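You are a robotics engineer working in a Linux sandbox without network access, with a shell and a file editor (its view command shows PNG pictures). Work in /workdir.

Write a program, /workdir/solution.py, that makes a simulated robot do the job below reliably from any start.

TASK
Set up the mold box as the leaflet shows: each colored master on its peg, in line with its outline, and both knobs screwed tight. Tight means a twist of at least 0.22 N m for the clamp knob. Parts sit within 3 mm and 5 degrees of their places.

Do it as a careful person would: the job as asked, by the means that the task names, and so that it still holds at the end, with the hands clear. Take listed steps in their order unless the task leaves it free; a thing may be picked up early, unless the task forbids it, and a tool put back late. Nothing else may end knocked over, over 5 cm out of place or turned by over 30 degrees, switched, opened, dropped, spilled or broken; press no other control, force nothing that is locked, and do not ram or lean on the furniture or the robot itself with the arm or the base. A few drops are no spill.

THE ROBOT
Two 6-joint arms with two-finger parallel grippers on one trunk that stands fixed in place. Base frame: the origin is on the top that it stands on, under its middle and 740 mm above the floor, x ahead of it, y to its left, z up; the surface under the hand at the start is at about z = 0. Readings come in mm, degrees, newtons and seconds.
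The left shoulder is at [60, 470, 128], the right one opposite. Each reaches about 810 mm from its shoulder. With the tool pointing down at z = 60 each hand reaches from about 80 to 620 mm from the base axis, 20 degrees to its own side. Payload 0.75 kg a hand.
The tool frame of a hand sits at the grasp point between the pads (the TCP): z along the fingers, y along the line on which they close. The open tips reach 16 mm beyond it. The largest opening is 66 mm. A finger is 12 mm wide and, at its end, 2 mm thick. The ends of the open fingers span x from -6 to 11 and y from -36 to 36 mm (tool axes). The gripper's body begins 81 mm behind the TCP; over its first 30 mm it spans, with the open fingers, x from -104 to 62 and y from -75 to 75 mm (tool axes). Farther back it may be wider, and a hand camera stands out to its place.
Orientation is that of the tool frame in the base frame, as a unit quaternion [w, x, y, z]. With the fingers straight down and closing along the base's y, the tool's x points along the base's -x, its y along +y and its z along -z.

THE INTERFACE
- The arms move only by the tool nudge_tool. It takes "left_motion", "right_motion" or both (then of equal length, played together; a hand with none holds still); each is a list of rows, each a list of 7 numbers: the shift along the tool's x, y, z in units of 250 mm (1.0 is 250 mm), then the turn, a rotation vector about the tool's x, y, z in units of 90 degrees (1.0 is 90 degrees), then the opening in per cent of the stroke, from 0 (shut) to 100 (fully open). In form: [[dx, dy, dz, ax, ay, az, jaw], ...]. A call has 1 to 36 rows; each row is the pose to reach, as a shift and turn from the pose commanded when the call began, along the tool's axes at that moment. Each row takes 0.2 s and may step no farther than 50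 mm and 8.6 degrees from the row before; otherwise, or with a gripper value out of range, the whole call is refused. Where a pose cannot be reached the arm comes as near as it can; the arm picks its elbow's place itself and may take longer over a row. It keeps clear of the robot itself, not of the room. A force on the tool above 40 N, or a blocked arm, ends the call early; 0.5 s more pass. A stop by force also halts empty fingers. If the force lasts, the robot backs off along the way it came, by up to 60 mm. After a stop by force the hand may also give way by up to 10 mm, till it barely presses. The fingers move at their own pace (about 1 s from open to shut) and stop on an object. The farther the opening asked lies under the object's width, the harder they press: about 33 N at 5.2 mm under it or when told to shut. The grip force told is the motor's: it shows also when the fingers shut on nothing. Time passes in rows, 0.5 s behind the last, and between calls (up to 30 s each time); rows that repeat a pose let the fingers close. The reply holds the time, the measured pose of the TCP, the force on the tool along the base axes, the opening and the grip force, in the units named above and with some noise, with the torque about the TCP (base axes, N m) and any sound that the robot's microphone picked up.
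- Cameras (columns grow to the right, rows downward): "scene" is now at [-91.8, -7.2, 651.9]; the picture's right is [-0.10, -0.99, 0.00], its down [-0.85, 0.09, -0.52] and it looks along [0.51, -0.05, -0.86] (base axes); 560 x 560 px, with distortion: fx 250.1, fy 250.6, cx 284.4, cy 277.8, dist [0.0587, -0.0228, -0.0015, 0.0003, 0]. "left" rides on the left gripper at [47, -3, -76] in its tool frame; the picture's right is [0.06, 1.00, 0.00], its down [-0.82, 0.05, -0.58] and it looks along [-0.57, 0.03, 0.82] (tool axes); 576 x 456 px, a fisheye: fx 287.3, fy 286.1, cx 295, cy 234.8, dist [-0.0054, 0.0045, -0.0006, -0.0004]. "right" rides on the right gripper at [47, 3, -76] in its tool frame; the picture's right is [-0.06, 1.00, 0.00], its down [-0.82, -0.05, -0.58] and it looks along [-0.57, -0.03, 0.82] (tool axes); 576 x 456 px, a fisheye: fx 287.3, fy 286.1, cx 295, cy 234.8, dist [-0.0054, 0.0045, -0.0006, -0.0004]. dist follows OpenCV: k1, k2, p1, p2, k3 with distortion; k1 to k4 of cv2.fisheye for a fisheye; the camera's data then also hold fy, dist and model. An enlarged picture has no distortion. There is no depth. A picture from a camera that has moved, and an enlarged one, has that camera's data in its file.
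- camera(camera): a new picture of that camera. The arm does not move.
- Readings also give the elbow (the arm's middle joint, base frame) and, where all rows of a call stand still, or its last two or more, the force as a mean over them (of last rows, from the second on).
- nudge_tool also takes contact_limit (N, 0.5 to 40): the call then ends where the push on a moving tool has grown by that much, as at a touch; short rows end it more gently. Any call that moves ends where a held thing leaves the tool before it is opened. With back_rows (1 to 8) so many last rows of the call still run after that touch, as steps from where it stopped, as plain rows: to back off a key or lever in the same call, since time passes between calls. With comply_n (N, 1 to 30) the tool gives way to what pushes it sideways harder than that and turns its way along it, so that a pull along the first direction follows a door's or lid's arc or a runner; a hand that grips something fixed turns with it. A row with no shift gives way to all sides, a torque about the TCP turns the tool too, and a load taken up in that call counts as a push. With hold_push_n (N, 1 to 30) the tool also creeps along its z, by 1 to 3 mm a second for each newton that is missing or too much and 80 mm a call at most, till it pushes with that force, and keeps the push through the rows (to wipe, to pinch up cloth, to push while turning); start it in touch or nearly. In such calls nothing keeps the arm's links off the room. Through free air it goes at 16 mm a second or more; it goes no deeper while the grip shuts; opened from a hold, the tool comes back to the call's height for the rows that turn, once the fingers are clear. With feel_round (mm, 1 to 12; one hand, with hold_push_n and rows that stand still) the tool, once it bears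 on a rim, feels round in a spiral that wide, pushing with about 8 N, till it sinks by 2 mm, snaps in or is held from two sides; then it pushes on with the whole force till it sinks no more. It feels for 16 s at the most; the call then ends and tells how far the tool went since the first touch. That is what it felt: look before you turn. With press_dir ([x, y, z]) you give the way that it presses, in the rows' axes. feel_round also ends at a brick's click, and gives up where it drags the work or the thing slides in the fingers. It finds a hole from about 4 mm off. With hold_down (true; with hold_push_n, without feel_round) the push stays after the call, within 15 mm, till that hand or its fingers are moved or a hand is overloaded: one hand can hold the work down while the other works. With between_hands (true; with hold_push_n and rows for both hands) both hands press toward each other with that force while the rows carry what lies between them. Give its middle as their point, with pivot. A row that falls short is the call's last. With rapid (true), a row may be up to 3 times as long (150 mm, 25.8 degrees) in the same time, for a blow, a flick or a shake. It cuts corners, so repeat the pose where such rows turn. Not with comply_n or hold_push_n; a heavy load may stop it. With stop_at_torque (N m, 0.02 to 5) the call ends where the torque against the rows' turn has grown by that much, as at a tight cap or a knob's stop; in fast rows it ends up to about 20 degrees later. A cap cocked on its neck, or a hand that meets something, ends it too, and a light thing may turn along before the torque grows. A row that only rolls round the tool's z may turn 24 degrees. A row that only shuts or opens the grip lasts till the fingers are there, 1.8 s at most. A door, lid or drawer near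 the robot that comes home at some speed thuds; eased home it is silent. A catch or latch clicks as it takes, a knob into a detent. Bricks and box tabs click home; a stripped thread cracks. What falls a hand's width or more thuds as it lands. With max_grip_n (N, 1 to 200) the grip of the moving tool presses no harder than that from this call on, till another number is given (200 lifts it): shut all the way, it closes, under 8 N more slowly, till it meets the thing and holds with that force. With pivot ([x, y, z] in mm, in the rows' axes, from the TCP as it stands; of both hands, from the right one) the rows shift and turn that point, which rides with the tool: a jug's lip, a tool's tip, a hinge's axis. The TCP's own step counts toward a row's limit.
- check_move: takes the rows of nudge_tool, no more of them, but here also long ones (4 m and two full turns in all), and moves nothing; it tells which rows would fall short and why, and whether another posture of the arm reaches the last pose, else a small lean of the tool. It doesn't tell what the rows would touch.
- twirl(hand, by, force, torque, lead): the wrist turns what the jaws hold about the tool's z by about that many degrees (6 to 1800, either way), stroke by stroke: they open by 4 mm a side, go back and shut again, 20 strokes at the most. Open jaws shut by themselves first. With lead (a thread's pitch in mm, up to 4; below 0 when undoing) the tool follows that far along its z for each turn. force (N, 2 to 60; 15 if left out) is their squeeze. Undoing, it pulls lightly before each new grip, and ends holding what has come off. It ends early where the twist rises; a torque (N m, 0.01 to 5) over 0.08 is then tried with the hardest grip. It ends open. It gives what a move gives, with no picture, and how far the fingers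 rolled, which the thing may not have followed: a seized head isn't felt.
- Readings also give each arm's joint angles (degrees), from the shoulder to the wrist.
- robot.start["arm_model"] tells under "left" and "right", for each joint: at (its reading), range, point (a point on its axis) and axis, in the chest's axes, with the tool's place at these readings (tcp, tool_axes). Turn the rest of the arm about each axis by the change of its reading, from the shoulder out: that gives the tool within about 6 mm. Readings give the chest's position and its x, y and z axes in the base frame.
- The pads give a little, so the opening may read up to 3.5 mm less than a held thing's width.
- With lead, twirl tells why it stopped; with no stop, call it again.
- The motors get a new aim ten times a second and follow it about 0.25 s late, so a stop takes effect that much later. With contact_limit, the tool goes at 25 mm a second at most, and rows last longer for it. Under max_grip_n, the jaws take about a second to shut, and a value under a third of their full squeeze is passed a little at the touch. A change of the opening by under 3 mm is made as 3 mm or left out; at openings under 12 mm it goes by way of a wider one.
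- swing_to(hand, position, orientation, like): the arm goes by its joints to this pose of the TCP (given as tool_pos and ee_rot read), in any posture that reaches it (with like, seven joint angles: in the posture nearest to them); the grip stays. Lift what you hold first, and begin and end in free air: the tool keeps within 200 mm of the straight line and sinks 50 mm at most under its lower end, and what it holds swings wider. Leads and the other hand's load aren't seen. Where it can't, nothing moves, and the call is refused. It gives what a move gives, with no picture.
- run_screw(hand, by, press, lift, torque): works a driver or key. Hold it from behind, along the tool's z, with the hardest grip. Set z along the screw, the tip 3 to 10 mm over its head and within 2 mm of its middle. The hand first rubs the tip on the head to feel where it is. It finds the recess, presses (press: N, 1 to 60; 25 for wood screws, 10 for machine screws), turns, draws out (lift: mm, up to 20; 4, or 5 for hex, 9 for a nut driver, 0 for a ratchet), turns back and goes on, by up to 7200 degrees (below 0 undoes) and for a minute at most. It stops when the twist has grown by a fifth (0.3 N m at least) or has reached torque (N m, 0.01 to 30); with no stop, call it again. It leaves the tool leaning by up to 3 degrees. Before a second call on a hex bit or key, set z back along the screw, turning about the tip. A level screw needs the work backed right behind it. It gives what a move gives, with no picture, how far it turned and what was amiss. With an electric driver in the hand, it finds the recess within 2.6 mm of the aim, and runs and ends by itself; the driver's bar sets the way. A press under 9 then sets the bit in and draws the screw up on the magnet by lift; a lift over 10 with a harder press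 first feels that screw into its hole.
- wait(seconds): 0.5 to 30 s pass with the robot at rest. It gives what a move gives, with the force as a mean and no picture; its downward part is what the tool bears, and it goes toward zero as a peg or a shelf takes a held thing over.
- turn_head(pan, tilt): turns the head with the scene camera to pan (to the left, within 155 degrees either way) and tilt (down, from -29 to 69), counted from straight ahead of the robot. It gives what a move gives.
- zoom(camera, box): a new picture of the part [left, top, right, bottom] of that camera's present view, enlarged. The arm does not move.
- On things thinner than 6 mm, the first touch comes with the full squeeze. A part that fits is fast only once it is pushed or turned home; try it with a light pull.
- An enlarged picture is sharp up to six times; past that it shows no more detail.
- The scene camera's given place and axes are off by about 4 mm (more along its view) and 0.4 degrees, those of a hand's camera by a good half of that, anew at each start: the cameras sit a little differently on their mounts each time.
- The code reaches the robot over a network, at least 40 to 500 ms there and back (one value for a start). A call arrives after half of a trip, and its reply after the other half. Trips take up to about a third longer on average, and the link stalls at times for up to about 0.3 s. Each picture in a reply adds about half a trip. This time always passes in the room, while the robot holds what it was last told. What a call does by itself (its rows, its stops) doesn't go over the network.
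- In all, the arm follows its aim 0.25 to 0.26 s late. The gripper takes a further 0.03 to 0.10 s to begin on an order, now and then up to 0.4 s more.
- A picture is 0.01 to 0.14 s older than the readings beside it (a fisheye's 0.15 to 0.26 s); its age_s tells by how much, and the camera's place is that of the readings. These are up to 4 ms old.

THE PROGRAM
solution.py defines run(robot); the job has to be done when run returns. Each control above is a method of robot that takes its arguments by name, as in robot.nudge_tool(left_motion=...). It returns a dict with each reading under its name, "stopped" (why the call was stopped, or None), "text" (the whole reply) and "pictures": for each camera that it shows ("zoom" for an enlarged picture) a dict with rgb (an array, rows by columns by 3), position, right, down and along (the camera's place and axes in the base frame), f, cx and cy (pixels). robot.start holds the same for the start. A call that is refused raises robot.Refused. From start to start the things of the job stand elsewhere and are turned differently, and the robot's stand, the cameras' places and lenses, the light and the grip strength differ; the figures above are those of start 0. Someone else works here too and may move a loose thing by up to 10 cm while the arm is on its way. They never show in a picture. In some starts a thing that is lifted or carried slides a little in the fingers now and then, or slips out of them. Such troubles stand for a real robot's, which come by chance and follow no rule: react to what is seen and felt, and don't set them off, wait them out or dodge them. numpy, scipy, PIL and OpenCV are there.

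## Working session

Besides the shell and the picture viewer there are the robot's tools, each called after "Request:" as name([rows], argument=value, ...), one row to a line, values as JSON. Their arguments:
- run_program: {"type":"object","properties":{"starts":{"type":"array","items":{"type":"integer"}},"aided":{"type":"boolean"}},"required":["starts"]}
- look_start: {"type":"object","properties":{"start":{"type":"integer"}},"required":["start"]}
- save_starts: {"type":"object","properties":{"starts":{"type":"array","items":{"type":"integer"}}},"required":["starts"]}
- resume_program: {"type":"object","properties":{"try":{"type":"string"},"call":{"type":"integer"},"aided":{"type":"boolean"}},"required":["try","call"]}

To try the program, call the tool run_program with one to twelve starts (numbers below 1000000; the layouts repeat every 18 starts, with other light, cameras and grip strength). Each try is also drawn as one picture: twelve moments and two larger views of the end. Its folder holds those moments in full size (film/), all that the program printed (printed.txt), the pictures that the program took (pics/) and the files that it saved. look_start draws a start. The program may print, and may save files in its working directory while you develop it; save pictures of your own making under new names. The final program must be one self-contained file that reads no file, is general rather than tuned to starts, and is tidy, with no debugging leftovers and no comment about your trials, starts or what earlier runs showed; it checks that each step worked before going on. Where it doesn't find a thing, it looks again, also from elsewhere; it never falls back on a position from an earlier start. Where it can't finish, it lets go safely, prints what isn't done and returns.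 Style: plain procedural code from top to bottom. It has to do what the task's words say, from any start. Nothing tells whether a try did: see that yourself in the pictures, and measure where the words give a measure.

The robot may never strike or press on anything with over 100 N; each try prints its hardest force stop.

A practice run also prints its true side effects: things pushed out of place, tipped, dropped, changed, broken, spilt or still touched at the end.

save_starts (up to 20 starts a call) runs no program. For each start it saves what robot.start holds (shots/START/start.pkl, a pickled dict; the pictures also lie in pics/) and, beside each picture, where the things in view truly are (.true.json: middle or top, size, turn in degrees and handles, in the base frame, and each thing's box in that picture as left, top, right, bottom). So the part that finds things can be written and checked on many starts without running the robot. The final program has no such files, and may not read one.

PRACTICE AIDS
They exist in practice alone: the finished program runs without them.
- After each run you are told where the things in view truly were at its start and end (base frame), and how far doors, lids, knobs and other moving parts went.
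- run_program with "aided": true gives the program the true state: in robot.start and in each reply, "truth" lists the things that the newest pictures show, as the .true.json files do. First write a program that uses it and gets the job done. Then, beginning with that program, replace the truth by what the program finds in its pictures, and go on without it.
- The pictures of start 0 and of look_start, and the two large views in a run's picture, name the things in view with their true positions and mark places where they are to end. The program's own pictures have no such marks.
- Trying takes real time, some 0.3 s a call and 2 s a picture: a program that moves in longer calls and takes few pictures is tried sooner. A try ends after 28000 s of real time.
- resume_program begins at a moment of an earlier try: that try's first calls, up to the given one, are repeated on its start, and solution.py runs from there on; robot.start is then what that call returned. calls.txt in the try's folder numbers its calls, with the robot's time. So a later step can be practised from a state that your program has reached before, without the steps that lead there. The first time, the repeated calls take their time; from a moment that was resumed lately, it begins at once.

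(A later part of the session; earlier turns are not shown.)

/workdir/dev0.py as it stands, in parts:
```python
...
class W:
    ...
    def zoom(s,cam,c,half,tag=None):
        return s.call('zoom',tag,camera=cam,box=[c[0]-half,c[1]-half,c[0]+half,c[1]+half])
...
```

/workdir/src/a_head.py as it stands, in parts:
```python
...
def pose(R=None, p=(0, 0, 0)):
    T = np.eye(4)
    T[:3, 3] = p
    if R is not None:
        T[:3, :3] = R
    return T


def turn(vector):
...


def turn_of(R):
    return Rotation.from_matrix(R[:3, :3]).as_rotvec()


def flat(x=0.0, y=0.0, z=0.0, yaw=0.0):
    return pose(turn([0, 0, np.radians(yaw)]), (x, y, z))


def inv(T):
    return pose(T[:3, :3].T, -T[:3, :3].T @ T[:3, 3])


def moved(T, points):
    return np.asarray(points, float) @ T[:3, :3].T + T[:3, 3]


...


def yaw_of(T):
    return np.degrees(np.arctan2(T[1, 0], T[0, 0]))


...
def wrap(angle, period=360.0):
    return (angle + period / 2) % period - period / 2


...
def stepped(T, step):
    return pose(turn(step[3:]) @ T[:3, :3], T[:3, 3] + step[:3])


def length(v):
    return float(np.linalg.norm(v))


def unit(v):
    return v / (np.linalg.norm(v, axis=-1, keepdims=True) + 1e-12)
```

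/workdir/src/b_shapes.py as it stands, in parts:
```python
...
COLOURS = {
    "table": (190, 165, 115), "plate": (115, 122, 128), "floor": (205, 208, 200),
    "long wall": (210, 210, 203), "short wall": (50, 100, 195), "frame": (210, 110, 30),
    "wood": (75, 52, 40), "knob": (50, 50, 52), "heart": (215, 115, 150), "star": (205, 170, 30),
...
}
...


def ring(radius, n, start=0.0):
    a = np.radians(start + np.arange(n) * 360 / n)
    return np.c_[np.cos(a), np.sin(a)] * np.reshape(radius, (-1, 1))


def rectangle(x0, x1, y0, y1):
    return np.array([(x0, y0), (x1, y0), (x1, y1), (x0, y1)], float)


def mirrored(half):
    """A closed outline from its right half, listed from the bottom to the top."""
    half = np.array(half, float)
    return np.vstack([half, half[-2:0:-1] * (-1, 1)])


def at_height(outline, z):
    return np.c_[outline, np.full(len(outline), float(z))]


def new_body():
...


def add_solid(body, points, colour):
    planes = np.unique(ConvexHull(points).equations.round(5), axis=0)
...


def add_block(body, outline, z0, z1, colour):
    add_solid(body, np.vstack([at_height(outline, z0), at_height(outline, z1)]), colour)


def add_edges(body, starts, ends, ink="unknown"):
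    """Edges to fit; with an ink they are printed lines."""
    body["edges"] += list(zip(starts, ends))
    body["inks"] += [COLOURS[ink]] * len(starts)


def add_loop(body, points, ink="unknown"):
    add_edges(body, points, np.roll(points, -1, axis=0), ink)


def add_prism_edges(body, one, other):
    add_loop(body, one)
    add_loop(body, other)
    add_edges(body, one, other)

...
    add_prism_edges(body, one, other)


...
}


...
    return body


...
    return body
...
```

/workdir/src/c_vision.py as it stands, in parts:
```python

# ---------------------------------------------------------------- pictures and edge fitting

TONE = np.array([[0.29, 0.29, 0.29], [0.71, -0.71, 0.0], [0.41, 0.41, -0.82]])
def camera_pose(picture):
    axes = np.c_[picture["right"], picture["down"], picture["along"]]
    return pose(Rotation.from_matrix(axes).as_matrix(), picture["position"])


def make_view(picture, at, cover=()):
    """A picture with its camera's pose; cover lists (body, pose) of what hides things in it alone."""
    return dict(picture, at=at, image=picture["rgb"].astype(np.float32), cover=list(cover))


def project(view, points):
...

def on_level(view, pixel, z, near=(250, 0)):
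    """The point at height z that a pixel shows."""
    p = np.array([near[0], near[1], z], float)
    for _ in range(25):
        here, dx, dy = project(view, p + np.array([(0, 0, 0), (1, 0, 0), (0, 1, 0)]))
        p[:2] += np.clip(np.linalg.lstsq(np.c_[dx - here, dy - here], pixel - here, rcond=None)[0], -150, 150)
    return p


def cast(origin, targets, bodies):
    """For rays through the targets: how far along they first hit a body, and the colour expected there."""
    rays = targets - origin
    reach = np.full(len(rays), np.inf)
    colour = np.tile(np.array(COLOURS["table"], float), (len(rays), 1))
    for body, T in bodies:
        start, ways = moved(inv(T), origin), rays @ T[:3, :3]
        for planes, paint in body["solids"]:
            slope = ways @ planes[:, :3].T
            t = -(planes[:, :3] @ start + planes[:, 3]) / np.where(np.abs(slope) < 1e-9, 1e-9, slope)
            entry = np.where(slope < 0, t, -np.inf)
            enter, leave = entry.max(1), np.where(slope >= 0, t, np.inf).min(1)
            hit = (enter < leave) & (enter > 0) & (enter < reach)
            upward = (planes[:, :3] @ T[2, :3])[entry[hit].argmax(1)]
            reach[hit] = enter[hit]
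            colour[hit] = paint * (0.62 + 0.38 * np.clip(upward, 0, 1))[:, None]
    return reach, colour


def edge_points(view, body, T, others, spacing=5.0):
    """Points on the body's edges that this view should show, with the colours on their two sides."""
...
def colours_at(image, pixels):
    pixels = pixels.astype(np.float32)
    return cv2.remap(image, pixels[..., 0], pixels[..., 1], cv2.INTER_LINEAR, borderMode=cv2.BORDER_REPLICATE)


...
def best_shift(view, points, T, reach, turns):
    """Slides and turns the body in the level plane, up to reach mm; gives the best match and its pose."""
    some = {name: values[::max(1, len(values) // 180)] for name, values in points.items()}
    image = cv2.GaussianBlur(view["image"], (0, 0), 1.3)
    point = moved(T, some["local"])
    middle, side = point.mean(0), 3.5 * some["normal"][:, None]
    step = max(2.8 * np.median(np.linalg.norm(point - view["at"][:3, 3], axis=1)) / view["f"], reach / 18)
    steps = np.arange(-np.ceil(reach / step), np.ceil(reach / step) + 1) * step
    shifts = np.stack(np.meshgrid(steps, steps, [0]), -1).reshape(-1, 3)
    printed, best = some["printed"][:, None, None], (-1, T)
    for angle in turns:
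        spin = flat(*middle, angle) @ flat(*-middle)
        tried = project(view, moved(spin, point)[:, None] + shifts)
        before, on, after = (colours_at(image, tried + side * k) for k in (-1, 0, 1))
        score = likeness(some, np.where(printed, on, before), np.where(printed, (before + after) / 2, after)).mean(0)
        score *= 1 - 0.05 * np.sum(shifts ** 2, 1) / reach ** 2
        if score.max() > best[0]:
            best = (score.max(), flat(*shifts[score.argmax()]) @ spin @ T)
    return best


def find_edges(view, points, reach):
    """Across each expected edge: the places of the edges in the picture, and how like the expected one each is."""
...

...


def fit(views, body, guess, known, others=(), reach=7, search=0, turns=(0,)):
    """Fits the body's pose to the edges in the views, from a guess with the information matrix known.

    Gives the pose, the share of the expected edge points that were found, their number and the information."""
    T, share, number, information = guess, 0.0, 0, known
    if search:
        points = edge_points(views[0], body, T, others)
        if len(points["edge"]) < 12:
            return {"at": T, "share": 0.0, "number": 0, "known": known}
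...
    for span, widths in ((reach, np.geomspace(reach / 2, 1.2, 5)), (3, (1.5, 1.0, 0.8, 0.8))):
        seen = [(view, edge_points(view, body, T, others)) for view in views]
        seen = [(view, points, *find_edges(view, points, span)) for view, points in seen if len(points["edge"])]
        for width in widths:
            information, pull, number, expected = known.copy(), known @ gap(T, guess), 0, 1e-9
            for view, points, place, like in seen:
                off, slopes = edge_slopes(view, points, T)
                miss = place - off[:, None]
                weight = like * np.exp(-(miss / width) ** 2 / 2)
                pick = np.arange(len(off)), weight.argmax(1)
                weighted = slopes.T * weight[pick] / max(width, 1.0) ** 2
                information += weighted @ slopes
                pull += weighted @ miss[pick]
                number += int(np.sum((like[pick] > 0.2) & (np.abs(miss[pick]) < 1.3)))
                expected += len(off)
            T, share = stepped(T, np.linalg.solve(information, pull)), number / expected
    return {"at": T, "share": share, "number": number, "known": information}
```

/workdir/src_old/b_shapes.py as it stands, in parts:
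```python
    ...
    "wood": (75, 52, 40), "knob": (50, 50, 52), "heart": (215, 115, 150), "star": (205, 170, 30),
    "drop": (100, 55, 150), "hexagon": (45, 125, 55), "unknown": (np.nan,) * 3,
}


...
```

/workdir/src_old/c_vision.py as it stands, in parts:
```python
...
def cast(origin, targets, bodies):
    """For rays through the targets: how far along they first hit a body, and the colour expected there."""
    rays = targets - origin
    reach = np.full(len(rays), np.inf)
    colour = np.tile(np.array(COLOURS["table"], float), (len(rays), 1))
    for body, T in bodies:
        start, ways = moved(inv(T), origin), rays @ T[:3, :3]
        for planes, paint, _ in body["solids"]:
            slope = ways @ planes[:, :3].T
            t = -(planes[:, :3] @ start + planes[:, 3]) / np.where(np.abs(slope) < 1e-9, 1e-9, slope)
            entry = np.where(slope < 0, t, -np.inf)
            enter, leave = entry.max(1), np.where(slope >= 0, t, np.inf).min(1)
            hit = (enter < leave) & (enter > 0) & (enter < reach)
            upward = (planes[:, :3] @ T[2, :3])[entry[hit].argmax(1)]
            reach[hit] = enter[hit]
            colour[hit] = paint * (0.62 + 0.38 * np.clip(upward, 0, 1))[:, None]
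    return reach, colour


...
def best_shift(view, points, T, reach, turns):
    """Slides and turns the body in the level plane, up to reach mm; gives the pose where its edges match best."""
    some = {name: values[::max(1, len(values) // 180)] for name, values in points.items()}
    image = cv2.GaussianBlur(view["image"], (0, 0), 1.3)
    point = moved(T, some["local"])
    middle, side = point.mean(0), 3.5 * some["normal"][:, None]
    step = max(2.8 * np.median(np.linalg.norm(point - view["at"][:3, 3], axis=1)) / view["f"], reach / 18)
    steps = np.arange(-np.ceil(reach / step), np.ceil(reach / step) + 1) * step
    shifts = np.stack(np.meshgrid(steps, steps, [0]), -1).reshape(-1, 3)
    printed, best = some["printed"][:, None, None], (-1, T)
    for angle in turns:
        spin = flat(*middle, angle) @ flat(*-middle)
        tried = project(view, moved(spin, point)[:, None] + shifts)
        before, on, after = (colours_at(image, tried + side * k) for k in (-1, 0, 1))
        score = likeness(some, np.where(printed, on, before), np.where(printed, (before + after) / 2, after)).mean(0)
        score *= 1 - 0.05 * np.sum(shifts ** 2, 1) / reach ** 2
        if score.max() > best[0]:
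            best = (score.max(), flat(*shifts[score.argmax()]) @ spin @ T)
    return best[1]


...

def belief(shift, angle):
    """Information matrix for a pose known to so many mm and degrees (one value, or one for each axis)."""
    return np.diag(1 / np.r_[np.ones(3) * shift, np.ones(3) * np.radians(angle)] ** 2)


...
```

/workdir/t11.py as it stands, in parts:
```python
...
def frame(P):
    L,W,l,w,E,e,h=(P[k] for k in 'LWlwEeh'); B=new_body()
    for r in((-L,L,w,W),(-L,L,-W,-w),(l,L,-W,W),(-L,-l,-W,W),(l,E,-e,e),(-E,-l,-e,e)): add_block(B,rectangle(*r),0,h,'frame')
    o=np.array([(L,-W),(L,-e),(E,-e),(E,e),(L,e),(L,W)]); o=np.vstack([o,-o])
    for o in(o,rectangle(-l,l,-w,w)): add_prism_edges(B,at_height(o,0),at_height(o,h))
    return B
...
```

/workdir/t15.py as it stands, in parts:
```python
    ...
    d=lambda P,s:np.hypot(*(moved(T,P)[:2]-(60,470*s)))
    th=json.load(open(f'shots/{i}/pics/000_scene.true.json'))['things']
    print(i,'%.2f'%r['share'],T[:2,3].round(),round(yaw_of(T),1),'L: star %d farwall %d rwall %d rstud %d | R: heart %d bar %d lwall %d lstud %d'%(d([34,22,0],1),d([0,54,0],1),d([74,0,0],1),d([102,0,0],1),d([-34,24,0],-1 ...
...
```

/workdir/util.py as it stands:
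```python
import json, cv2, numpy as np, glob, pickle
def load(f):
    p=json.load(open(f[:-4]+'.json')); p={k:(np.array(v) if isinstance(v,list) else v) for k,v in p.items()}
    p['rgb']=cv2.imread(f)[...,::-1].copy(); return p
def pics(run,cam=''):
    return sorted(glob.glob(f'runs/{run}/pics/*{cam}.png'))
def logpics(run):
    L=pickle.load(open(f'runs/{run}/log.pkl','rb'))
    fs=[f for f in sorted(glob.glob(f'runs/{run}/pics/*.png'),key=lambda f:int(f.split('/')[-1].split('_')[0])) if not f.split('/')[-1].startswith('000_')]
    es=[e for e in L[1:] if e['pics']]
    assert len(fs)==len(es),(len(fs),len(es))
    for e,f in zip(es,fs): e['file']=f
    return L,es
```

```bash
cd /workdir && cp -r src src_old && python - <<'E'
import re
s=open('src/a_head.py').read()
s=s.replace('''def turn(vector):
    return Rotation.from_rotvec(vector).as_matrix()
''','''def turn(vector):
    return cv2.Rodrigues(np.array(vector, float))[0]
''')
s=s.replace('''def yaw_of(T):''','''def raised(T, height):
    return flat(z=height) @ T


def yaw_of(T):''')
open('src/a_head.py','w').write(s)

s=open('src/b_shapes.py').read()
s=s.replace('''    "drop": (100, 55, 150), "hexagon": (45, 125, 55), "unknown": (np.nan,) * 3,
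}
''','''    "drop": (100, 55, 150), "hexagon": (45, 125, 55), "paper": (190, 190, 180), "unknown": (np.nan,) * 3,
}
PEGS = {"hexagon": (34, -25), "drop": (-34, -27), "star": (34, 22), "heart": (-34, 24)}
STUDS = (-102.2, 102.2)
''')
s=s.replace('''def new_body():
    return {"solids": [], "edges": [], "inks": []}


def add_solid(body, points, colour):
    planes = np.unique(ConvexHull(points).equations.round(5), axis=0)
    body["solids"].append((planes, np.array(COLOURS[colour], float), np.array(points, float)))
''','''def new_body():
    return {"solids": [], "corners": np.zeros((0, 3)), "edges": [], "inks": []}


def add_solid(body, points, colour):
    planes = np.unique(ConvexHull(points).equations.round(5), axis=0)
    body["solids"].append((planes, np.array(COLOURS[colour], float)))
    body["corners"] = np.vstack([body["corners"], points])
''')
s+='''def add_bar(body, one, other, colour):
    add_solid(body, np.vstack([one, other]), colour)
    add_prism_edges(body, one, other)


OUTLINES = {
    "hexagon": ring(18.5, 6),
    "drop": mirrored([(0, -15.6), (6.8, -14.1), (12.5, -9.0), (14.5, -1.9), (12.3, 5.6), (0, 21.3)]),
    "star": ring([11.55, 20.85] * 5, 10, 54),
    "heart": mirrored([(0, -18.9), (8.6, -11.3), (15.5, -3.1), (18.5, 5.6), (16.4, 12.7), (10.5, 15.9),
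                       (4.7, 15.0), (0, 10.6)]),
    "knob": ring([15.8, 16.5, 17.3, 16.5] * 7, 28, 13.1),
}


def plate_body():
    body = new_body()
    for outline, z0, z1, colour in ((rectangle(-125, 125, -80, 80), 0, 10, "plate"),
                                    (rectangle(-70, 70, -50, 50), 10, 16, "floor")):
        add_bar(body, at_height(outline, z0), at_height(outline, z1), colour)
    for side in (1, -1):
        rail = rectangle(59 * side, 68.1 * side, 10, 19.2)
        add_bar(body, *(np.c_[np.full(4, x), rail] for x in (-50, 50)), "plate")
        for end in (1, -1):
            stop = rectangle(95.9 * end, 104.2 * end, 48.7 * side, 60.1 * side)
            add_bar(body, at_height(stop, 10), at_height(stop, 19.1), "plate")
    for x in STUDS:
        add_block(body, ring(3.3, 6) + (x, 0), 10, 77, "unknown")
    for kind, peg in PEGS.items():
        add_loop(body, at_height(OUTLINES[kind] * 1.05 + peg, 17.1), kind)
        add_block(body, ring(5.3, 6) + peg, 16, 25, "unknown")
    return body


def prism_body(kind, height, sectors):
    body, outline = new_body(), OUTLINES[kind]
    for part in np.array_split(np.arange(len(outline)), sectors):
        piece = outline[np.append(part, part[-1] + 1) % len(outline)]
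        add_block(body, np.vstack([piece, (0, 0)]), 0, height, kind)
    add_prism_edges(body, at_height(outline, 0), at_height(outline, height))
    return body


def wall_body(kind, half, back, slot_end, open_side):
    """A wall along x; its two slots reach from the open side's height to slot_end."""
    body, inner, outer = new_body(), half - 25, half - 16
    for x0, x1, z in ((-half, -outer, open_side), (-inner, inner, open_side), (outer, half, open_side),
                      (-half, half, slot_end)):
        add_block(body, rectangle(x0, x1, -4, 4), back, z, kind)
    face = np.array([(half, back), (half, open_side), (outer, open_side), (outer, slot_end),
                     (inner, slot_end), (inner, open_side)], float)
    face = np.vstack([face, face[::-1] * (-1, 1)])
    add_prism_edges(body, *(np.insert(face, 1, y, axis=1) for y in (-4, 4)))
    return body


def frame_body():
    body = new_body()
    for side in (1, -1):
        add_block(body, rectangle(-84.4, 84.4, 50.4 * side, 64.4 * side), 0, 8, "frame")
        add_block(body, rectangle(70.4 * side, 84.4 * side, -64.4, 64.4), 0, 8, "frame")
        add_block(body, rectangle(70.4 * side, 119.5 * side, -16, 16), 0, 8, "frame")
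    end = np.array([(84.4, -64.4), (84.4, -16), (119.5, -16), (119.5, 16), (84.4, 16), (84.4, 64.4)])
    for outline in (np.vstack([end, -end]), rectangle(-70.4, 70.4, -50.4, 50.4)):
        add_prism_edges(body, at_height(outline, 0), at_height(outline, 8))
    return body


def blocks_body(blocks, colour):
    body = new_body()
    for *sides, z0, z1 in blocks:
        add_block(body, rectangle(*sides), z0, z1, colour)
    return body


def leaflet_body():
    """The leaning sheet; the origin is the middle of its lower edge, y points behind it."""
    body = new_body()
    sheet = np.array([(-210, 0, 2), (210, 0, 2), (210, 136, 265), (-210, 136, 265)], float)
    add_solid(body, np.vstack([sheet, sheet + (0, 4, -2)]), "paper")
    add_loop(body, sheet)
    return body


def gripper_body(opening, margin=0.0):
    """Fingers and housing in the tool frame."""
    body = blocks_body([(-104, 62, -75, 75, -111, -81), (-55, 75, -45, 45, -200, -111)], "unknown")
    for side in (1, -1):
        cuts = [at_height(rectangle(x0 - margin, x1 + margin, side * (opening - margin) / 2,
                                    side * (opening / 2 + thick + margin)), z + margin)
                for x0, x1, thick, z in ((-1, 9.5, 2, 16), (-18, 22, 12, -31), (-25, 29, 28, -46), (-28, 29, 40, -81))]
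        add_solid(body, np.vstack(cuts[:2]), "unknown")
        add_solid(body, np.vstack(cuts[1:]), "unknown")
    return body


def joined(parts):
    """One body made of several (body, pose)."""
    whole = new_body()
    for body, T in parts:
        whole["solids"] += [(planes @ inv(T), colour) for planes, colour in body["solids"]]
        whole["corners"] = np.vstack([whole["corners"], moved(T, body["corners"])])
        whole["edges"] += [tuple(moved(T, edge)) for edge in body["edges"]]
        whole["inks"] += body["inks"]
    return whole


BODIES = {
    "plate": plate_body(), "frame": frame_body(), "leaflet": leaflet_body(),
    "hexagon": prism_body("hexagon", 18, 1), "drop": prism_body("drop", 18, 1),
    "star": prism_body("star", 18, 5), "heart": prism_body("heart", 18, 2), "knob": prism_body("knob", 19, 7),
    "long wall": wall_body("long wall", 95, 0, 22, 45), "short wall": wall_body("short wall", 75, 45, 23, 0),
    "rack": blocks_body([(-40, 40, -81, 81, 0, 6)] + [(-40, 40, y - 10, y + 10, 0, 18) for y in (-63, -21, 21, 63)],
                        "wood"),
    "rest": blocks_body([(-62, -50, -68, 68, 0, 14), (50, 62, -68, 68, 0, 14), (-56, 56, -8, 8, 0, 6)], "wood"),
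}
SYMMETRY = {"hexagon": 6, "drop": 1, "star": 5, "heart": 1, "knob": 7, "long wall": 2, "short wall": 2, "frame": 2}


'''
open('src/b_shapes.py','w').write(s)

s=open('src/c_vision.py').read()
s=s.replace("for planes, paint, _ in body","for planes, paint in body")
s=s.replace('''gives the pose where its edges match best."""''','''gives the best match and its pose."""''')
s=s.replace("    return best[1]\n","    return best\n")
s=s.replace('''def belief(shift, angle):
    """Information matrix for a pose known to so many mm and degrees (one value, or one for each axis)."""
    return np.diag(1 / np.r_[np.ones(3) * shift, np.ones(3) * np.radians(angle)] ** 2)
''','''def belief(shift, angle, axes=np.eye(4)):
    """Information matrix for a pose known to so many mm and degrees (one value, or one for each of the axes)."""
    both = np.kron(np.eye(2), axes[:3, :3])
    return both @ np.diag(1 / np.r_[np.ones(3) * shift, np.ones(3) * np.radians(angle)] ** 2) @ both.T
''')
s=s.replace("T = best_shift(views[0], points, T, search, turns)","T = best_shift(views[0], points, T, search, turns)[1]")
open('src/c_vision.py','w').write(s)
E
cat > geo.py <<'E'
import glob
exec(''.join(open(f).read() for f in sorted(glob.glob('/workdir/src/[a-y]_*.py'))))
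from util import *
np.set_printoptions(precision=2,suppress=True,linewidth=200)
def overlay(view,items,others=(),scale=1):
    im=cv2.resize(view['rgb'],None,fx=scale,fy=scale,interpolation=cv2.INTER_CUBIC)
    for k,(body,T) in enumerate(items):
        if not body['edges']: continue
        pts=edge_points(view,body,T,list(others)+[x for j,x in enumerate(items) if j!=k])
        if not len(pts['edge']): continue
        place,like=find_edges(view,pts,3); ok=((like>.2)&(abs(place)<1.3)).any(1)
        for p,o in zip(pts['pixel'],ok): cv2.circle(im,tuple(np.round(((p+.5)*scale-.5)*16).astype(int)),16,(0,255,0) if o else (255,0,0),-1,cv2.LINE_AA,4)
    return im
def wire(view,pts,im,col=(255,0,255),scale=1):
    for p in project(view,pts): cv2.circle(im,tuple(np.round((p+.5)*scale-.5).astype(int)),2,col,-1)
    return im
def tile(ims,cols,out):
    H=max(i.shape[0] for i in ims); W=max(i.shape[1] for i in ims); M=np.zeros(((len(ims)+cols-1)//cols*H,cols*W,3),'u1')
    for k,i in enumerate(ims): M[k//cols*H:k//cols*H+i.shape[0],k%cols*W:k%cols*W+i.shape[1]]=i
    cv2.imwrite(out,M[...,::-1])
def truth_of(i): return json.load(open(f'shots/{i}/pics/000_scene.true.json'))['things']
E
cat > t17.py <<'E'
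from geo import *
ims=[]
for run in('006_start2','006_start4'):
    L,es=logpics(run); th=L[0]['truth']
    t=[t for t in th if t['name']=='leaflet'][0]; print(t, [(e['tag'],e['file'][-14:]) for e in es if e['tag'] in('scene','leaflet')])
    T=flat(*t['centre'][:2],0,t['yaw'])@flat(0,-96.5)
    for e in es:
        if e['tag'] in('scene','leaflet'):
            p=load(e['file']); v=make_view(p,camera_pose(p)); im=overlay(v,[(BODIES['leaflet'],T)]); wire(v,moved(T,BODIES['leaflet']['corners']),im)
            if e['tag']=='scene': wire(v,np.vstack([at_height(ring(45,12),0),[(0,0,z) for z in range(0,400,50)]]),im,(255,255,0))
            ims.append(im)
tile(ims[:4],2,'pics/a.png')
E
python t17.py
```

```text
{'name': 'leaflet', 'centre': [633.0, 106.0, 133.0], 'size': [420.0, 193.0, 265.0], 'yaw': -88.0, 'tilt': 0, 'foot_top_z': [0.0, 265.0]} [('scene', '/003_scene.png'), ('leaflet', 's/007_zoom.png')]
{'name': 'leaflet', 'centre': [593.0, 72.0, 133.0], 'size': [420.0, 193.0, 265.0], 'yaw': -94.0, 'tilt': 0, 'foot_top_z': [0.0, 265.0]} [('scene', '/003_scene.png'), ('leaflet', 's/006_zoom.png')]
```

View /workdir/pics/a.png

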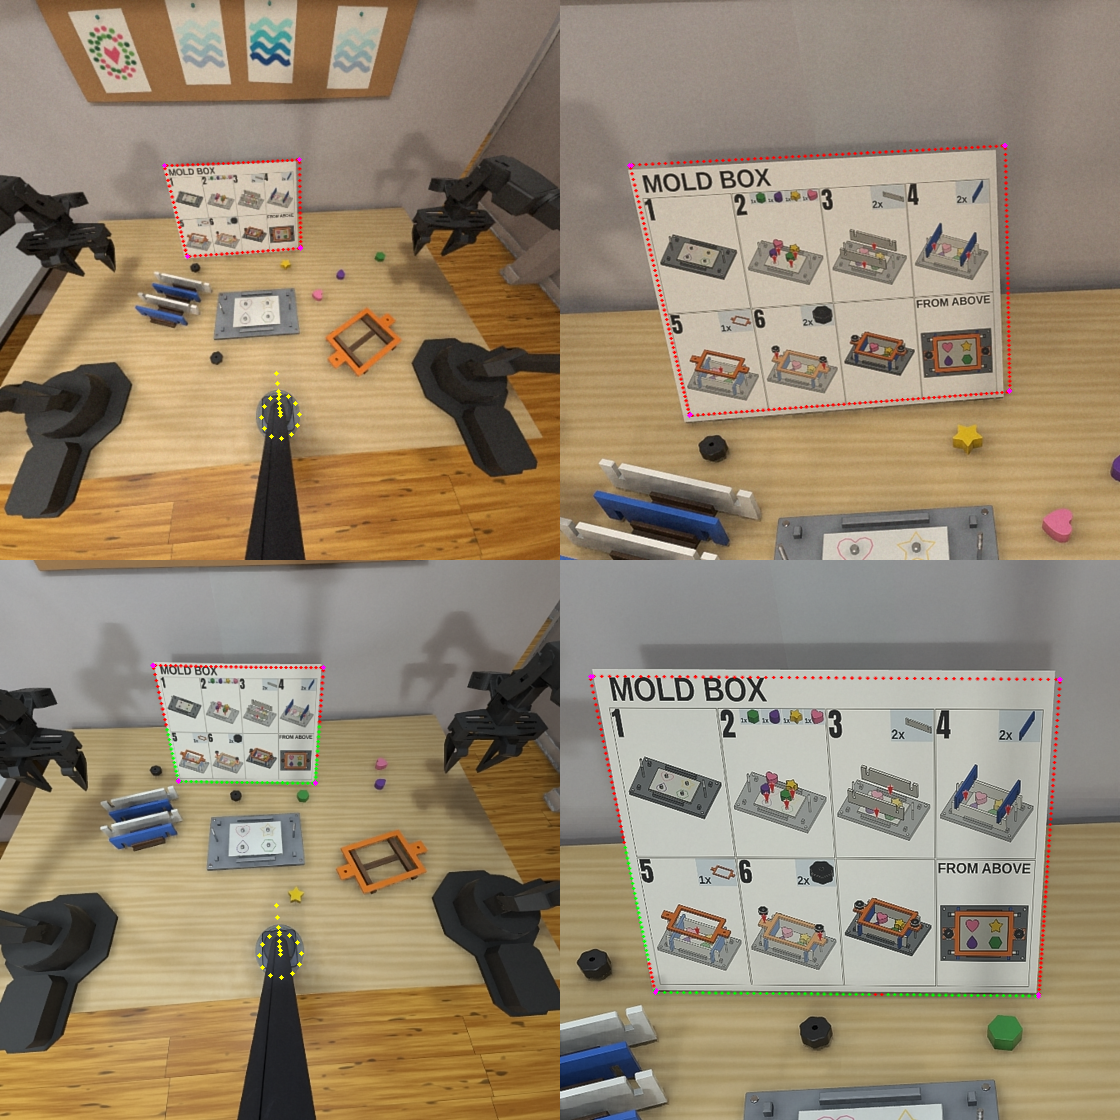

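```bash
cd /workdir && python - <<'E'
s=open('src/b_shapes.py').read()
s=s.replace('''    return {"solids": [], "corners": np.zeros((0, 3)), "edges": [], "inks": []}''','''    return {"solids": [], "edges": [], "inks": []}''')
s=s.replace('''    body["solids"].append((planes, np.array(COLOURS[colour], float)))
    body["corners"] = np.vstack([body["corners"], points])
''','''    body["solids"].append((planes, np.array(COLOURS[colour], float), np.array(points, float)))
''')
s=s.replace('''        whole["solids"] += [(planes @ inv(T), colour) for planes, colour in body["solids"]]
        whole["corners"] = np.vstack([whole["corners"], moved(T, body["corners"])])
''','''        whole["solids"] += [(planes @ inv(T), colour, moved(T, points)) for planes, colour, points in body["solids"]]
''')
s=s.replace('''    add_loop(body, sheet)
''','''    low = np.vstack([sheet[3] * 0.35 + sheet[0] * 0.65, sheet[:2], sheet[2] * 0.35 + sheet[1] * 0.65])
    add_edges(body, low[:-1], low[1:])
''')
s=s.replace('''def gripper_body(''','''def mast_body():
    body = new_body()
    add_block(body, ring(48, 8), 0, 15, "unknown")
    add_solid(body, np.vstack([at_height(ring(28, 8), 0), at_height(ring(28, 8) - (110, 0), 560)]), "unknown")
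    return body


def gripper_body(''')
s=s.replace('''BODIES = {
    "plate": plate_body(), "frame": frame_body(), "leaflet": leaflet_body(),
''','''def corners(body):
    return np.vstack([points for _, _, points in body["solids"]])


def skin(body, spacing=9.0):
    """Points spread along the edges and diagonals of the body's faces."""
    spread = []
    for _, _, points in body["solids"]:
        triangles = ConvexHull(points).simplices
        for a, b in points[np.unique(np.sort(np.stack([triangles, np.roll(triangles, 1, 1)], -1).reshape(-1, 2)), axis=0)]:
            spread.append(np.linspace(a, b, 2 + int(length(b - a) / spacing)))
    spread = np.vstack(spread)
    return spread[np.unique(np.round(spread / 3), axis=0, return_index=True)[1]]


def distance(body, T, points):
    """About how far the nearest of the points is from the body; below zero inside it."""
    local = moved(inv(T), points)
    return min((local @ planes[:, :3].T + planes[:, 3]).max(1).min() for planes, _, _ in body["solids"])


BODIES = {
    "plate": plate_body(), "frame": frame_body(), "leaflet": leaflet_body(), "mast": mast_body(),
    "arm foot": blocks_body([(-230, 105, -105, 105, 0, 25), (-65, 65, -65, 65, 0, 175)], "unknown"),
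''')
open('src/b_shapes.py','w').write(s)
s=open('src/c_vision.py').read()
s=s.replace("for planes, paint in body","for planes, paint, _ in body")
i=s.index('def on_level'); j=s.index('def cast')
s=s[:i]+s[j:]
open('src/c_vision.py','w').write(s)
E
cat > src/d_arms.py <<'E'


# ---------------------------------------------------------------- the arms

JOINTS = [0, 1, 3, 4, 5, 6]
SIDES = {"left": 1, "right": -1}
DOWN = pose(np.diag([-1.0, 1.0, -1.0]))
FRICTION = np.radians([0.32, 0.8, -0.65, 0.3, 0.3, 0.4])
REACH = 596.0

job = {}
arms = {}
things = {}


def new_arm(start, hand):
    """The arm's chain, and what is learnt about it: error holds joint offsets, a base shift and the camera's seat."""
    model, chest = start["arm_model"][hand], np.array(start["chest position"])
    tool = pose(Rotation.from_matrix(np.array(model["tool_axes"]).T).as_matrix(), model["tcp"] + chest)
    q = np.radians(model["at"])[JOINTS]
    doubt = np.r_[np.radians([1.2, 1.2, 1.2, 3, 3, 3]), 6, 6, 4, 1.6, 1.6, 1.6, np.radians([0.3, 0.3, 0.3])]
    return {"hand": hand, "axes": unit(np.array(model["axis"])[JOINTS]), "points": model["point"] + chest,
            "zero": q, "limits": np.radians(model["range"])[JOINTS], "tool": tool,
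            "mount": inv(tool) @ camera_pose(start["pictures"][hand]),
            "error": np.zeros(15), "doubt": np.diag(doubt ** 2), "fix": np.eye(4), "bias": np.zeros(6),
            "q": q, "target": q, "aim": tool, "lost": True, "jaw": 66.0, "width": 66.0, "load": None}


def forward(arm, q):
    """The tool's pose as the joints tell it, with each joint's axis and a point on it."""
    T, axes, points = np.eye(4), [], []
    for axis, point, angle in zip(arm["axes"], arm["points"][JOINTS], q - arm["zero"]):
        axes.append(T[:3, :3] @ axis)
        points.append(moved(T, point))
        R = turn(axis * angle)
        T = T @ pose(R, point - R @ point)
    return T @ arm["tool"], np.array(axes), np.array(points)


def solve(arm, T, q):
    """The joint angles near q that give the pose T, or None."""
    for _ in range(30):
        at, axes, points = forward(arm, q)
        slopes = np.vstack([np.cross(axes, at[:3, 3] - points).T, axes.T])
        step = np.linalg.lstsq(slopes, gap(at, T), rcond=None)[0]
        q = q + step / max(1.0, np.abs(step).max() / 0.4)
        if np.abs(step).max() < 1e-3:
            return q
    return None


def real(arm, q, error=None):
    """Where the tool truly is at these joint readings."""
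    error = arm["error"] if error is None else error
    return arm["fix"] @ flat(*error[6:9]) @ forward(arm, q + error[:6])[0]


def eye(arm, q, error):
    return real(arm, q, error) @ arm["mount"] @ stepped(np.eye(4), error[9:])


def wrist_from_shoulder(arm, T):
    return moved(T, (0, 0, -200)) - arm["points"][1] - arm["error"][6:9]


def joints_for(arm, T):
    """The joint readings, elbow up, that truly put the tool at T, or None if it is out of reach."""
    wrist = wrist_from_shoulder(arm, T)
    if length(wrist) > REACH + 6 or length(wrist[:2]) < 110:
        return None
    heading = np.degrees(np.arctan2(wrist[1], wrist[0]))
    seed = np.radians([-SIDES[arm["hand"]] * heading, 10, 90, 0, 80, wrap(heading - yaw_of(T @ DOWN))])
    seed[5] *= -np.sign(forward(arm, seed)[1][5, 2])
    q = solve(arm, inv(arm["fix"] @ flat(*arm["error"][6:9])) @ T, seed)
    if q is None:
        return None
    q = wrap(q - arm["error"][:6], 2 * np.pi)
    inside = (q > arm["limits"][:, 0] + 0.05) & (q < arm["limits"][:, 1] - 0.05)
    return q if inside.all() and q[2] > 0.35 else None


def within_reach(arm, T):
    """The pose, drawn toward the shoulder if the arm would not get there."""
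    wrist = wrist_from_shoulder(arm, T)
    excess = length(wrist[:2]) - np.sqrt(max(REACH ** 2 - wrist[2] ** 2, 0))
    return flat(*(-max(excess, 0) * unit(wrist[:2]))) @ T


def sag(arm, q):
    """How far the joints come to rest from their command."""
    T, axes, points = forward(arm, q)
    masses = [(0.7 * points[2] + 0.3 * points[1], 0.8), (points[3], 0.6), ((points[5] + T[:3, 3]) / 2, 1.0)]
    shoulder, elbow = (sum(np.cross(centre - points[j], (0, 0, -0.00981 * mass)) @ axes[j]
                           for centre, mass in masses[j - 1:]) for j in (1, 2))
    return np.radians([0, 0.125 * shoulder, 0.17 * elbow, 0, 0, 0]) + arm["bias"]


def aim_for(arm, q):
    return forward(arm, q - sag(arm, q))[0]


def take_readings(reply):
    for hand, arm in arms.items():
        T = pose(Rotation.from_quat(np.roll(reply[hand + "_ee_rot"], -1)).as_matrix(), reply[hand + "_tool_pos"])
        q = np.radians(reply[hand + "_joint angles"])[JOINTS]
        exact = solve(arm, T, q)
        arm["q"], arm["width"] = q if exact is None else exact, reply[hand + "_width"]
    return reply


def lose_aim(arm):
    """After a stop the robot's command is only known to be near the tool."""
    arm.update(target=arm["q"], aim=forward(arm, arm["q"])[0], lost=True)


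def swing(arm, q):
    """In free air: goes to these joint readings by an absolute command."""
    aim = aim_for(arm, q)
    angles = np.degrees(np.insert(q, 2, 0))
    take_readings(job["robot"].swing_to(hand=arm["hand"], position=aim[:3, 3].tolist(), like=angles.tolist(),
                                        orientation=np.roll(Rotation.from_matrix(aim[:3, :3]).as_quat(), 1).tolist()))
    arm.update(target=q, aim=aim, lost=False)


def row_for(arm, aim):
    step = inv(arm["aim"]) @ aim
    return [*(step[:3, 3] / 250).tolist(), *(turn_of(step) / (np.pi / 2)).tolist(), float(arm["jaw"] / 0.66)]


def play(arm, path, **options):
    """Runs through a list of joint readings; False if the robot stopped on the way."""
    aims, last = [], arm["aim"]
    for q in path:
        step = gap(last, aim_for(arm, q))
        count = int(max(length(step[:3]) / 46, length(step[3:]) / 0.14)) + 1
        aims += [stepped(last, step * (k + 1) / count) for k in range(count)]
        last = aims[-1]
    while aims:
        rows = [row_for(arm, aim) for aim in aims[:36]]
        count = next((k for k, row in enumerate(rows) if length(row[3:6]) > 1.6), len(rows))
        reply = take_readings(job["robot"].nudge_tool(**{arm["hand"] + "_motion": rows[:count]}, **options))
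        if reply["stopped"] or "out of reach" in reply["text"]:
            lose_aim(arm)
            return False
        arm["aim"], aims = aims[count - 1], aims[count:]
    arm["target"] = path[-1]
    return True


def line(arm, start, end, step):
    """Joint readings that take the tool along a straight line, with rows of about step mm."""
    a, b = forward(arm, start)[0][:3, 3], forward(arm, end)[0][:3, 3]
    spin = max(np.abs(end - start)[[0, 5]].sum(), np.abs(end - start)[3:5].max())
    path = []
    for part in np.linspace(0, 1, 2 + int(max(length(b - a) / step, spin / 0.135)))[1:]:
        q = start + (end - start) * part
        exact = solve(arm, pose(forward(arm, q)[0][:3, :3], a + (b - a) * part), q)
        path.append(q if exact is None else exact)
    return path


def shaken(path, strength):
    """The path with a tremor on it that keeps the joints from sticking."""
    strength = np.ones(len(path)) * strength
    return [q + FRICTION * strength[k] * (-1) ** (k // 2) for k, q in enumerate(path)]


def glide(arm, goal, step=25.0, tremor=0.0):
    q = joints_for(arm, goal)
    return q is not None and play(arm, shaken(line(arm, arm["target"], q, step), tremor) + [q, q])


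def settle(arm, goal, within=0.8, tries=3):
    """Brings the tool to rest at the goal, in spite of the joints' friction."""
    for _ in range(tries):
        q = joints_for(arm, goal)
        if q is None or not play(arm, line(arm, arm["target"], q, 15) + shaken([q] * 16, np.linspace(1.7, 0.6, 16)) + [q, q]):
            return False
        miss = gap(real(arm, arm["q"]), goal)
        arm["bias"] = arm["bias"] + 0.5 * (arm["q"] - q)
        if length(miss[:2]) < within and abs(miss[2]) < 3 * within:
            break
    return True


def set_jaws(arm, opening):
    arm["jaw"] = float(np.clip(opening, 0, 66))
    rows = [row_for(arm, arm["aim"])] * 3
    if take_readings(job["robot"].nudge_tool(**{arm["hand"] + "_motion": rows}))["stopped"]:
        lose_aim(arm)
E
cat > src/e_look.py <<'E'


# ---------------------------------------------------------------- finding things

def add_thing(name, kind, at):
    things[name] = {"kind": kind, "at": at, "seated": False}


def bodies_but(*names):
    return [(BODIES[thing["kind"]], thing["at"]) for name, thing in things.items()
            if name not in names and thing["at"] is not None]


def scene_view(point=None, radius=0.0):
    """The head camera's picture: all of it, or enlarged about a point."""
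    if point is None:
        picture = job["overview"] = job["robot"].camera(camera="scene")["pictures"]["scene"]
    else:
        whole = dict(job["overview"], at=job["scene fix"] @ camera_pose(job["overview"]))
        size = min(whole["rgb"].shape[:2]) / 2
        half = np.clip(radius * whole["f"] / moved(inv(whole["at"]), point)[2], size / 6, size - 1)
        x, y = np.clip(project(whole, point), half, 2 * size - half - 1)
        box = [int(round(v)) for v in (x - half, y - half, x + half, y + half)]
        picture = job["robot"].zoom(camera="scene", box=box)["pictures"]["zoom"]
    fingers = [(gripper_body(arm["width"], 4, housing=False), real(arm, arm["q"])) for arm in arms.values()]
    return make_view(picture, job["scene fix"] @ camera_pose(picture), fingers)


def hand_view(arm):
    picture = job["robot"].camera(camera=arm["hand"])["pictures"][arm["hand"]]
    exact = solve(arm, camera_pose(picture) @ inv(arm["mount"]), arm["q"])
    arm["q"] = arm["q"] if exact is None else exact
    view = make_view(picture, None)
    place_view(arm, view)
    return view


def place_view(arm, view):
    view["at"] = eye(arm, arm["q"], arm["error"])
    view["cover"] = [(gripper_body(arm["width"], 2), real(arm, arm["q"]))]


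def blobs(view, colour, size, height, count):
    """The places on the table where a patch of about this colour and size stands out, the clearest first."""
    cell = 3.0
    grid = np.stack(np.meshgrid(np.arange(-90, 690, cell), np.arange(-600, 600, cell), [height], indexing="ij"), -1)[:, :, 0]
    pixels = project(view, grid)
    rows, columns = view["image"].shape[:2]
    shown = (pixels > 0).all(-1) & (pixels < (columns - 1, rows - 1)).all(-1)
    hiding = view["cover"] + [(BODIES[things[name]["kind"]], things[name]["at"]) for name in ("leaflet", "mast")]
    shown &= (cast(view["at"][:3, 3], grid.reshape(-1, 3), hiding)[0] > 1).reshape(shown.shape)
    seen = colours_at(view["image"], pixels) * job["white balance"].get(view.get("model"), 1.0)
    want = np.log(np.array(COLOURS[colour]) + 15.0) @ TONE.T
    off = np.log(seen + 15) @ TONE.T - want
    unlike = np.sum(off[..., 1:] ** 2, -1) / (0.13 + 0.2 * length(want[1:])) ** 2
    unlike += (np.maximum(np.abs(off[..., 0] + 0.1) - 0.35, 0) / 0.2) ** 2
    like = (np.exp(-unlike / 2) * shown).astype(np.float32)
    score = cv2.GaussianBlur(like, (0, 0), size / cell) - 1.3 * cv2.GaussianBlur(like, (0, 0), 2.6 * size / cell)
    found = []
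    while len(found) < count and score.max() > 0.15 / (1 + size / 10) ** 1.5:
        place = grid[np.unravel_index(score.argmax(), score.shape)]
        found.append(place * (1, 1, 0))
        score[np.linalg.norm(grid - place, axis=-1) < 3 * size] = 0
    return found


def identify(view, body, guesses, others, search, turns, known):
    """Fits the body from the most promising of several guesses."""
    ranked = []
    for guess in guesses:
        points = edge_points(view, body, guess, others)
        if len(points["edge"]) >= 12:
            ranked.append(best_shift(view, points, guess, search, turns))
    fits = [fit([view], body, T, known, others, reach=6) for _, T in sorted(ranked, key=lambda r: -r[0])[:4]]
    return max(fits, key=lambda found: found["share"], default={"share": 0.0, "number": 0})


def all_round(place, period, heights=(0,), step=24.0):
    return [flat(place[0], place[1], z, yaw) for z in heights
            for yaw in np.linspace(0, period, int(np.ceil(period / step)), endpoint=False)]


def find_plate():
    """Finds the base plate, and sets the head camera right by it: the plate lies level on the table."""
    view = scene_view()
    guesses = [flat(x, y, 0, yaw) for x in (200, 330) for y in (-70, 70) for yaw in (-90, 90)]
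    found = identify(view, BODIES["plate"], guesses, [], 70, (-10, -5, 0, 5, 10), belief((40, 40, 0.3), (0.1, 0.1, 10)))
    if found["share"] < 0.4:
        return False
    table = colours_at(view["image"], project(view, moved(found["at"], at_height(ring(175, 200), 0)))[None])[0]
    job["white balance"] = {view.get("model"): COLOURS["table"] / np.median(table, axis=0)}
    view = scene_view(found["at"][:3, 3], 150)
    found = identify(view, BODIES["plate"], [found["at"] @ flat(yaw=yaw) for yaw in (0, 180)], [], 10, (-2, 0, 2),
                     belief(12, 1))
    if found["share"] < 0.5:
        return False
    found = fit([view], BODIES["plate"], found["at"], belief(12, 0.5))
    camera, middle = view["at"][:3, 3], found["at"][:3, 3]
    middle = middle + (camera - middle) * middle[2] / (middle[2] - camera[2])
    add_thing("plate", "plate", flat(middle[0], middle[1], 0, yaw_of(found["at"])))
    job["scene fix"] = things["plate"]["at"] @ inv(found["at"])
    return True


def find_leaflet(view):
    guesses = [flat(500, y, 0, -90) for y in (-130, 0, 130)]
    found = identify(view, BODIES["leaflet"], guesses, [], 90, np.arange(-20, 21, 4), belief((30, 30, 0.3), (0.1, 0.1, 10)))
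    add_thing("leaflet", "leaflet", found["at"] if found["share"] > 0.3 else None)
    return found["share"] > 0.3


def find_rack(view):
    """Finds the rack by the walls that still stand in it."""
    walls = {name: thing["slot"] for name, thing in things.items() if thing.get("slot") is not None}
    body = joined([(BODIES["rack"], np.eye(4))] + [(BODIES[things[name]["kind"]], T) for name, T in walls.items()])
    others = bodies_but("rack", *walls)
    for place in blobs(view, "short wall", 50, 30, 2):
        found = identify(scene_view(place, 190), body, all_round(place, 360, step=15), others, 60, (-5, 0, 5),
                         belief((20, 20, 2), (0.3, 0.3, 10)))
        if found["share"] > 0.4:
            things["rack"]["at"] = found["at"]
            for name, T in walls.items():
                things[name]["at"] = found["at"] @ T
            return True
    return False


def find_part(name, view, enlarge=True):
    """Finds a master, a knob or the frame anywhere in the view."""
    kind, others = things[name]["kind"], bodies_but(name)
    size, heights = (55, (14, 0)) if kind == "frame" else (10, (0,))
    taken = [thing["at"][:2, 3] for other, thing in things.items()
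             if other != name and thing["kind"] == kind and thing["at"] is not None]
    for place in blobs(view, kind, size, 14, 6 if kind == "knob" else 3):
        if any(length(place[:2] - spot) < 25 for spot in taken):
            continue
        close = scene_view(place, 3 * size) if enlarge else view
        found = identify(close, BODIES[kind], all_round(place, 360 / SYMMETRY[kind], heights), others, 5 + size * 0.6,
                         (-8, 0, 8), belief((10, 10, 2), (0.3, 0.3, 15)))
        if found["share"] > 0.4 and found["number"] > 15:
            things[name]["at"] = found["at"]
            return True
    return False


def sight_plate(arm, view, search=0):
    """Sets the arm's model right by the plate in the hand camera's view."""
    plate, error, q = things["plate"]["at"], arm["error"], arm["q"]
    arm["fix"] = np.eye(4)
    place_view(arm, view)
    steps = np.sqrt(np.diag(arm["doubt"])) * 0.1
    slopes = np.stack([gap(plate, view["at"] @ inv(eye(arm, q, error + step)) @ plate) for step in np.diag(steps)], 1) / steps
    expected = slopes @ arm["doubt"] @ slopes.T + np.linalg.inv(belief(1.0, 0.25))
    known = np.linalg.inv(expected)
    riding = [name for name, thing in things.items() if thing["seated"]]
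    body = joined([(BODIES[things[name]["kind"]], inv(plate) @ things[name]["at"]) for name in ["plate"] + riding])
    body["edges"], body["inks"] = BODIES["plate"]["edges"], BODIES["plate"]["inks"]
    others = bodies_but("plate", arm["load"], *riding)
    if arm["load"]:
        others.append((BODIES[things[arm["load"]]["kind"]], real(arm, q) @ arm["held"]))
    found = fit([view], body, plate, known, others, reach=14 if search else 9, search=search, turns=(-6, -3, 0, 3, 6))
    if search:
        found = fit([view], body, found["at"], known, others)
    if found["share"] < 0.4 or found["number"] < 50:
        return False
    gain = arm["doubt"] @ slopes.T @ known
    arm["error"] = error + gain @ gap(plate, found["at"])
    arm["doubt"] = 1.03 * (arm["doubt"] - gain @ (expected - np.linalg.inv(found["known"])) @ gain.T)
    arm["fix"] = plate @ inv(found["at"]) @ view["at"] @ inv(eye(arm, q, arm["error"]))
    place_view(arm, view)
    return True
E
python - <<'E'
s=open('/workdir/src/b_shapes.py').read()
s=s.replace('''def gripper_body(opening, margin=0.0):
    """Fingers and housing in the tool frame."""
    body = blocks_body([(-104, 62, -75, 75, -111, -81), (-55, 75, -45, 45, -200, -111)], "unknown")
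''','''def gripper_body(opening, margin=0.0, housing=True):
    """Fingers and housing in the tool frame."""
    body = blocks_body([(-104, 62, -75, 75, -111, -81), (-55, 75, -45, 45, -200, -111)] if housing else [], "unknown")
''')
open('/workdir/src/b_shapes.py','w').write(s)
E
cat > t18.py <<'E'
from geo import *
import time
s=pickle.load(open('shots/0/start.pkl','rb'))
for h in SIDES: arms[h]=new_arm(s,h)
take_readings(s)
for h,a in arms.items():
    print(h,a['axes'][[0,5]],np.degrees(a['q']),np.degrees(a['zero']),a['mount'][:3,3])
    for yaw in(0,100,-120):
        T=flat(280,0,30,yaw)@DOWN@pose(turn([0,.3,0])); t=time.time(); q=joints_for(a,T); t=time.time()-t
        print(None if q is None else (np.degrees(q),gap(real(a,q),T),np.degrees(sag(a,q))),t)
t=time.time(); g=gripper_body(40); print(time.time()-t); p=skin(g); print(len(p),time.time()-t)
E
python t18.py
```

```text
left [[ 0.    0.   -1.  ]
 [ 0.02 -0.02  1.  ]] [40.05  5.54 80.51 -0.08 95.27 39.88] [40.08  5.62 80.47 -0.08 95.19 39.88] [ 47.68  -2.33 -76.22]
(array([59.29, 45.53, 58.86, 14.82, 84.79, 56.7 ]), array([ 0., -0.,  0., -0.,  0.,  0.]), array([0.  , 1.15, 0.64, 0.  , 0.  , 0.  ])) 0.0018525123596191406
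(array([ 63.01,  28.9 ,  89.08,   6.95,  45.71, 158.82]), array([-0., -0., -0.,  0.,  0., -0.]), array([0.  , 1.03, 0.69, 0.  , 0.  , 0.  ])) 0.001332998275756836
(array([ 69.91,  47.66,  54.84, -13.14,  88.79, -48.55]), array([ 0., -0.,  0.,  0., -0., -0.]), array([0.  , 1.16, 0.64, 0.  , 0.  , 0.  ])) 0.0014066696166992188
right [[ 0.    0.    1.  ]
 [-0.01 -0.02 -1.  ]] [ 52.67  20.7   59.09   0.12 101.46  51.96] [ 52.65  20.62  59.25   0.11 101.33  51.94] [ 46.76   3.99 -75.45]
(array([59.3 , 45.63, 58.68, 14.82, 84.87, 56.73]), array([ 0.,  0.,  0.,  0.,  0., -0.]), array([0.  , 1.15, 0.64, 0.  , 0.  , 0.  ])) 0.0013611316680908203
(array([ 68.35,  51.6 ,  47.33,  -8.99,  95.8 , -31.44]), array([ 0.,  0.,  0., -0., -0.,  0.]), array([0.  , 1.18, 0.63, 0.  , 0.  , 0.  ])) 0.0013196468353271484
None 0.0010957717895507812
0.0013544559478759766
821 0.0054514408111572266
```

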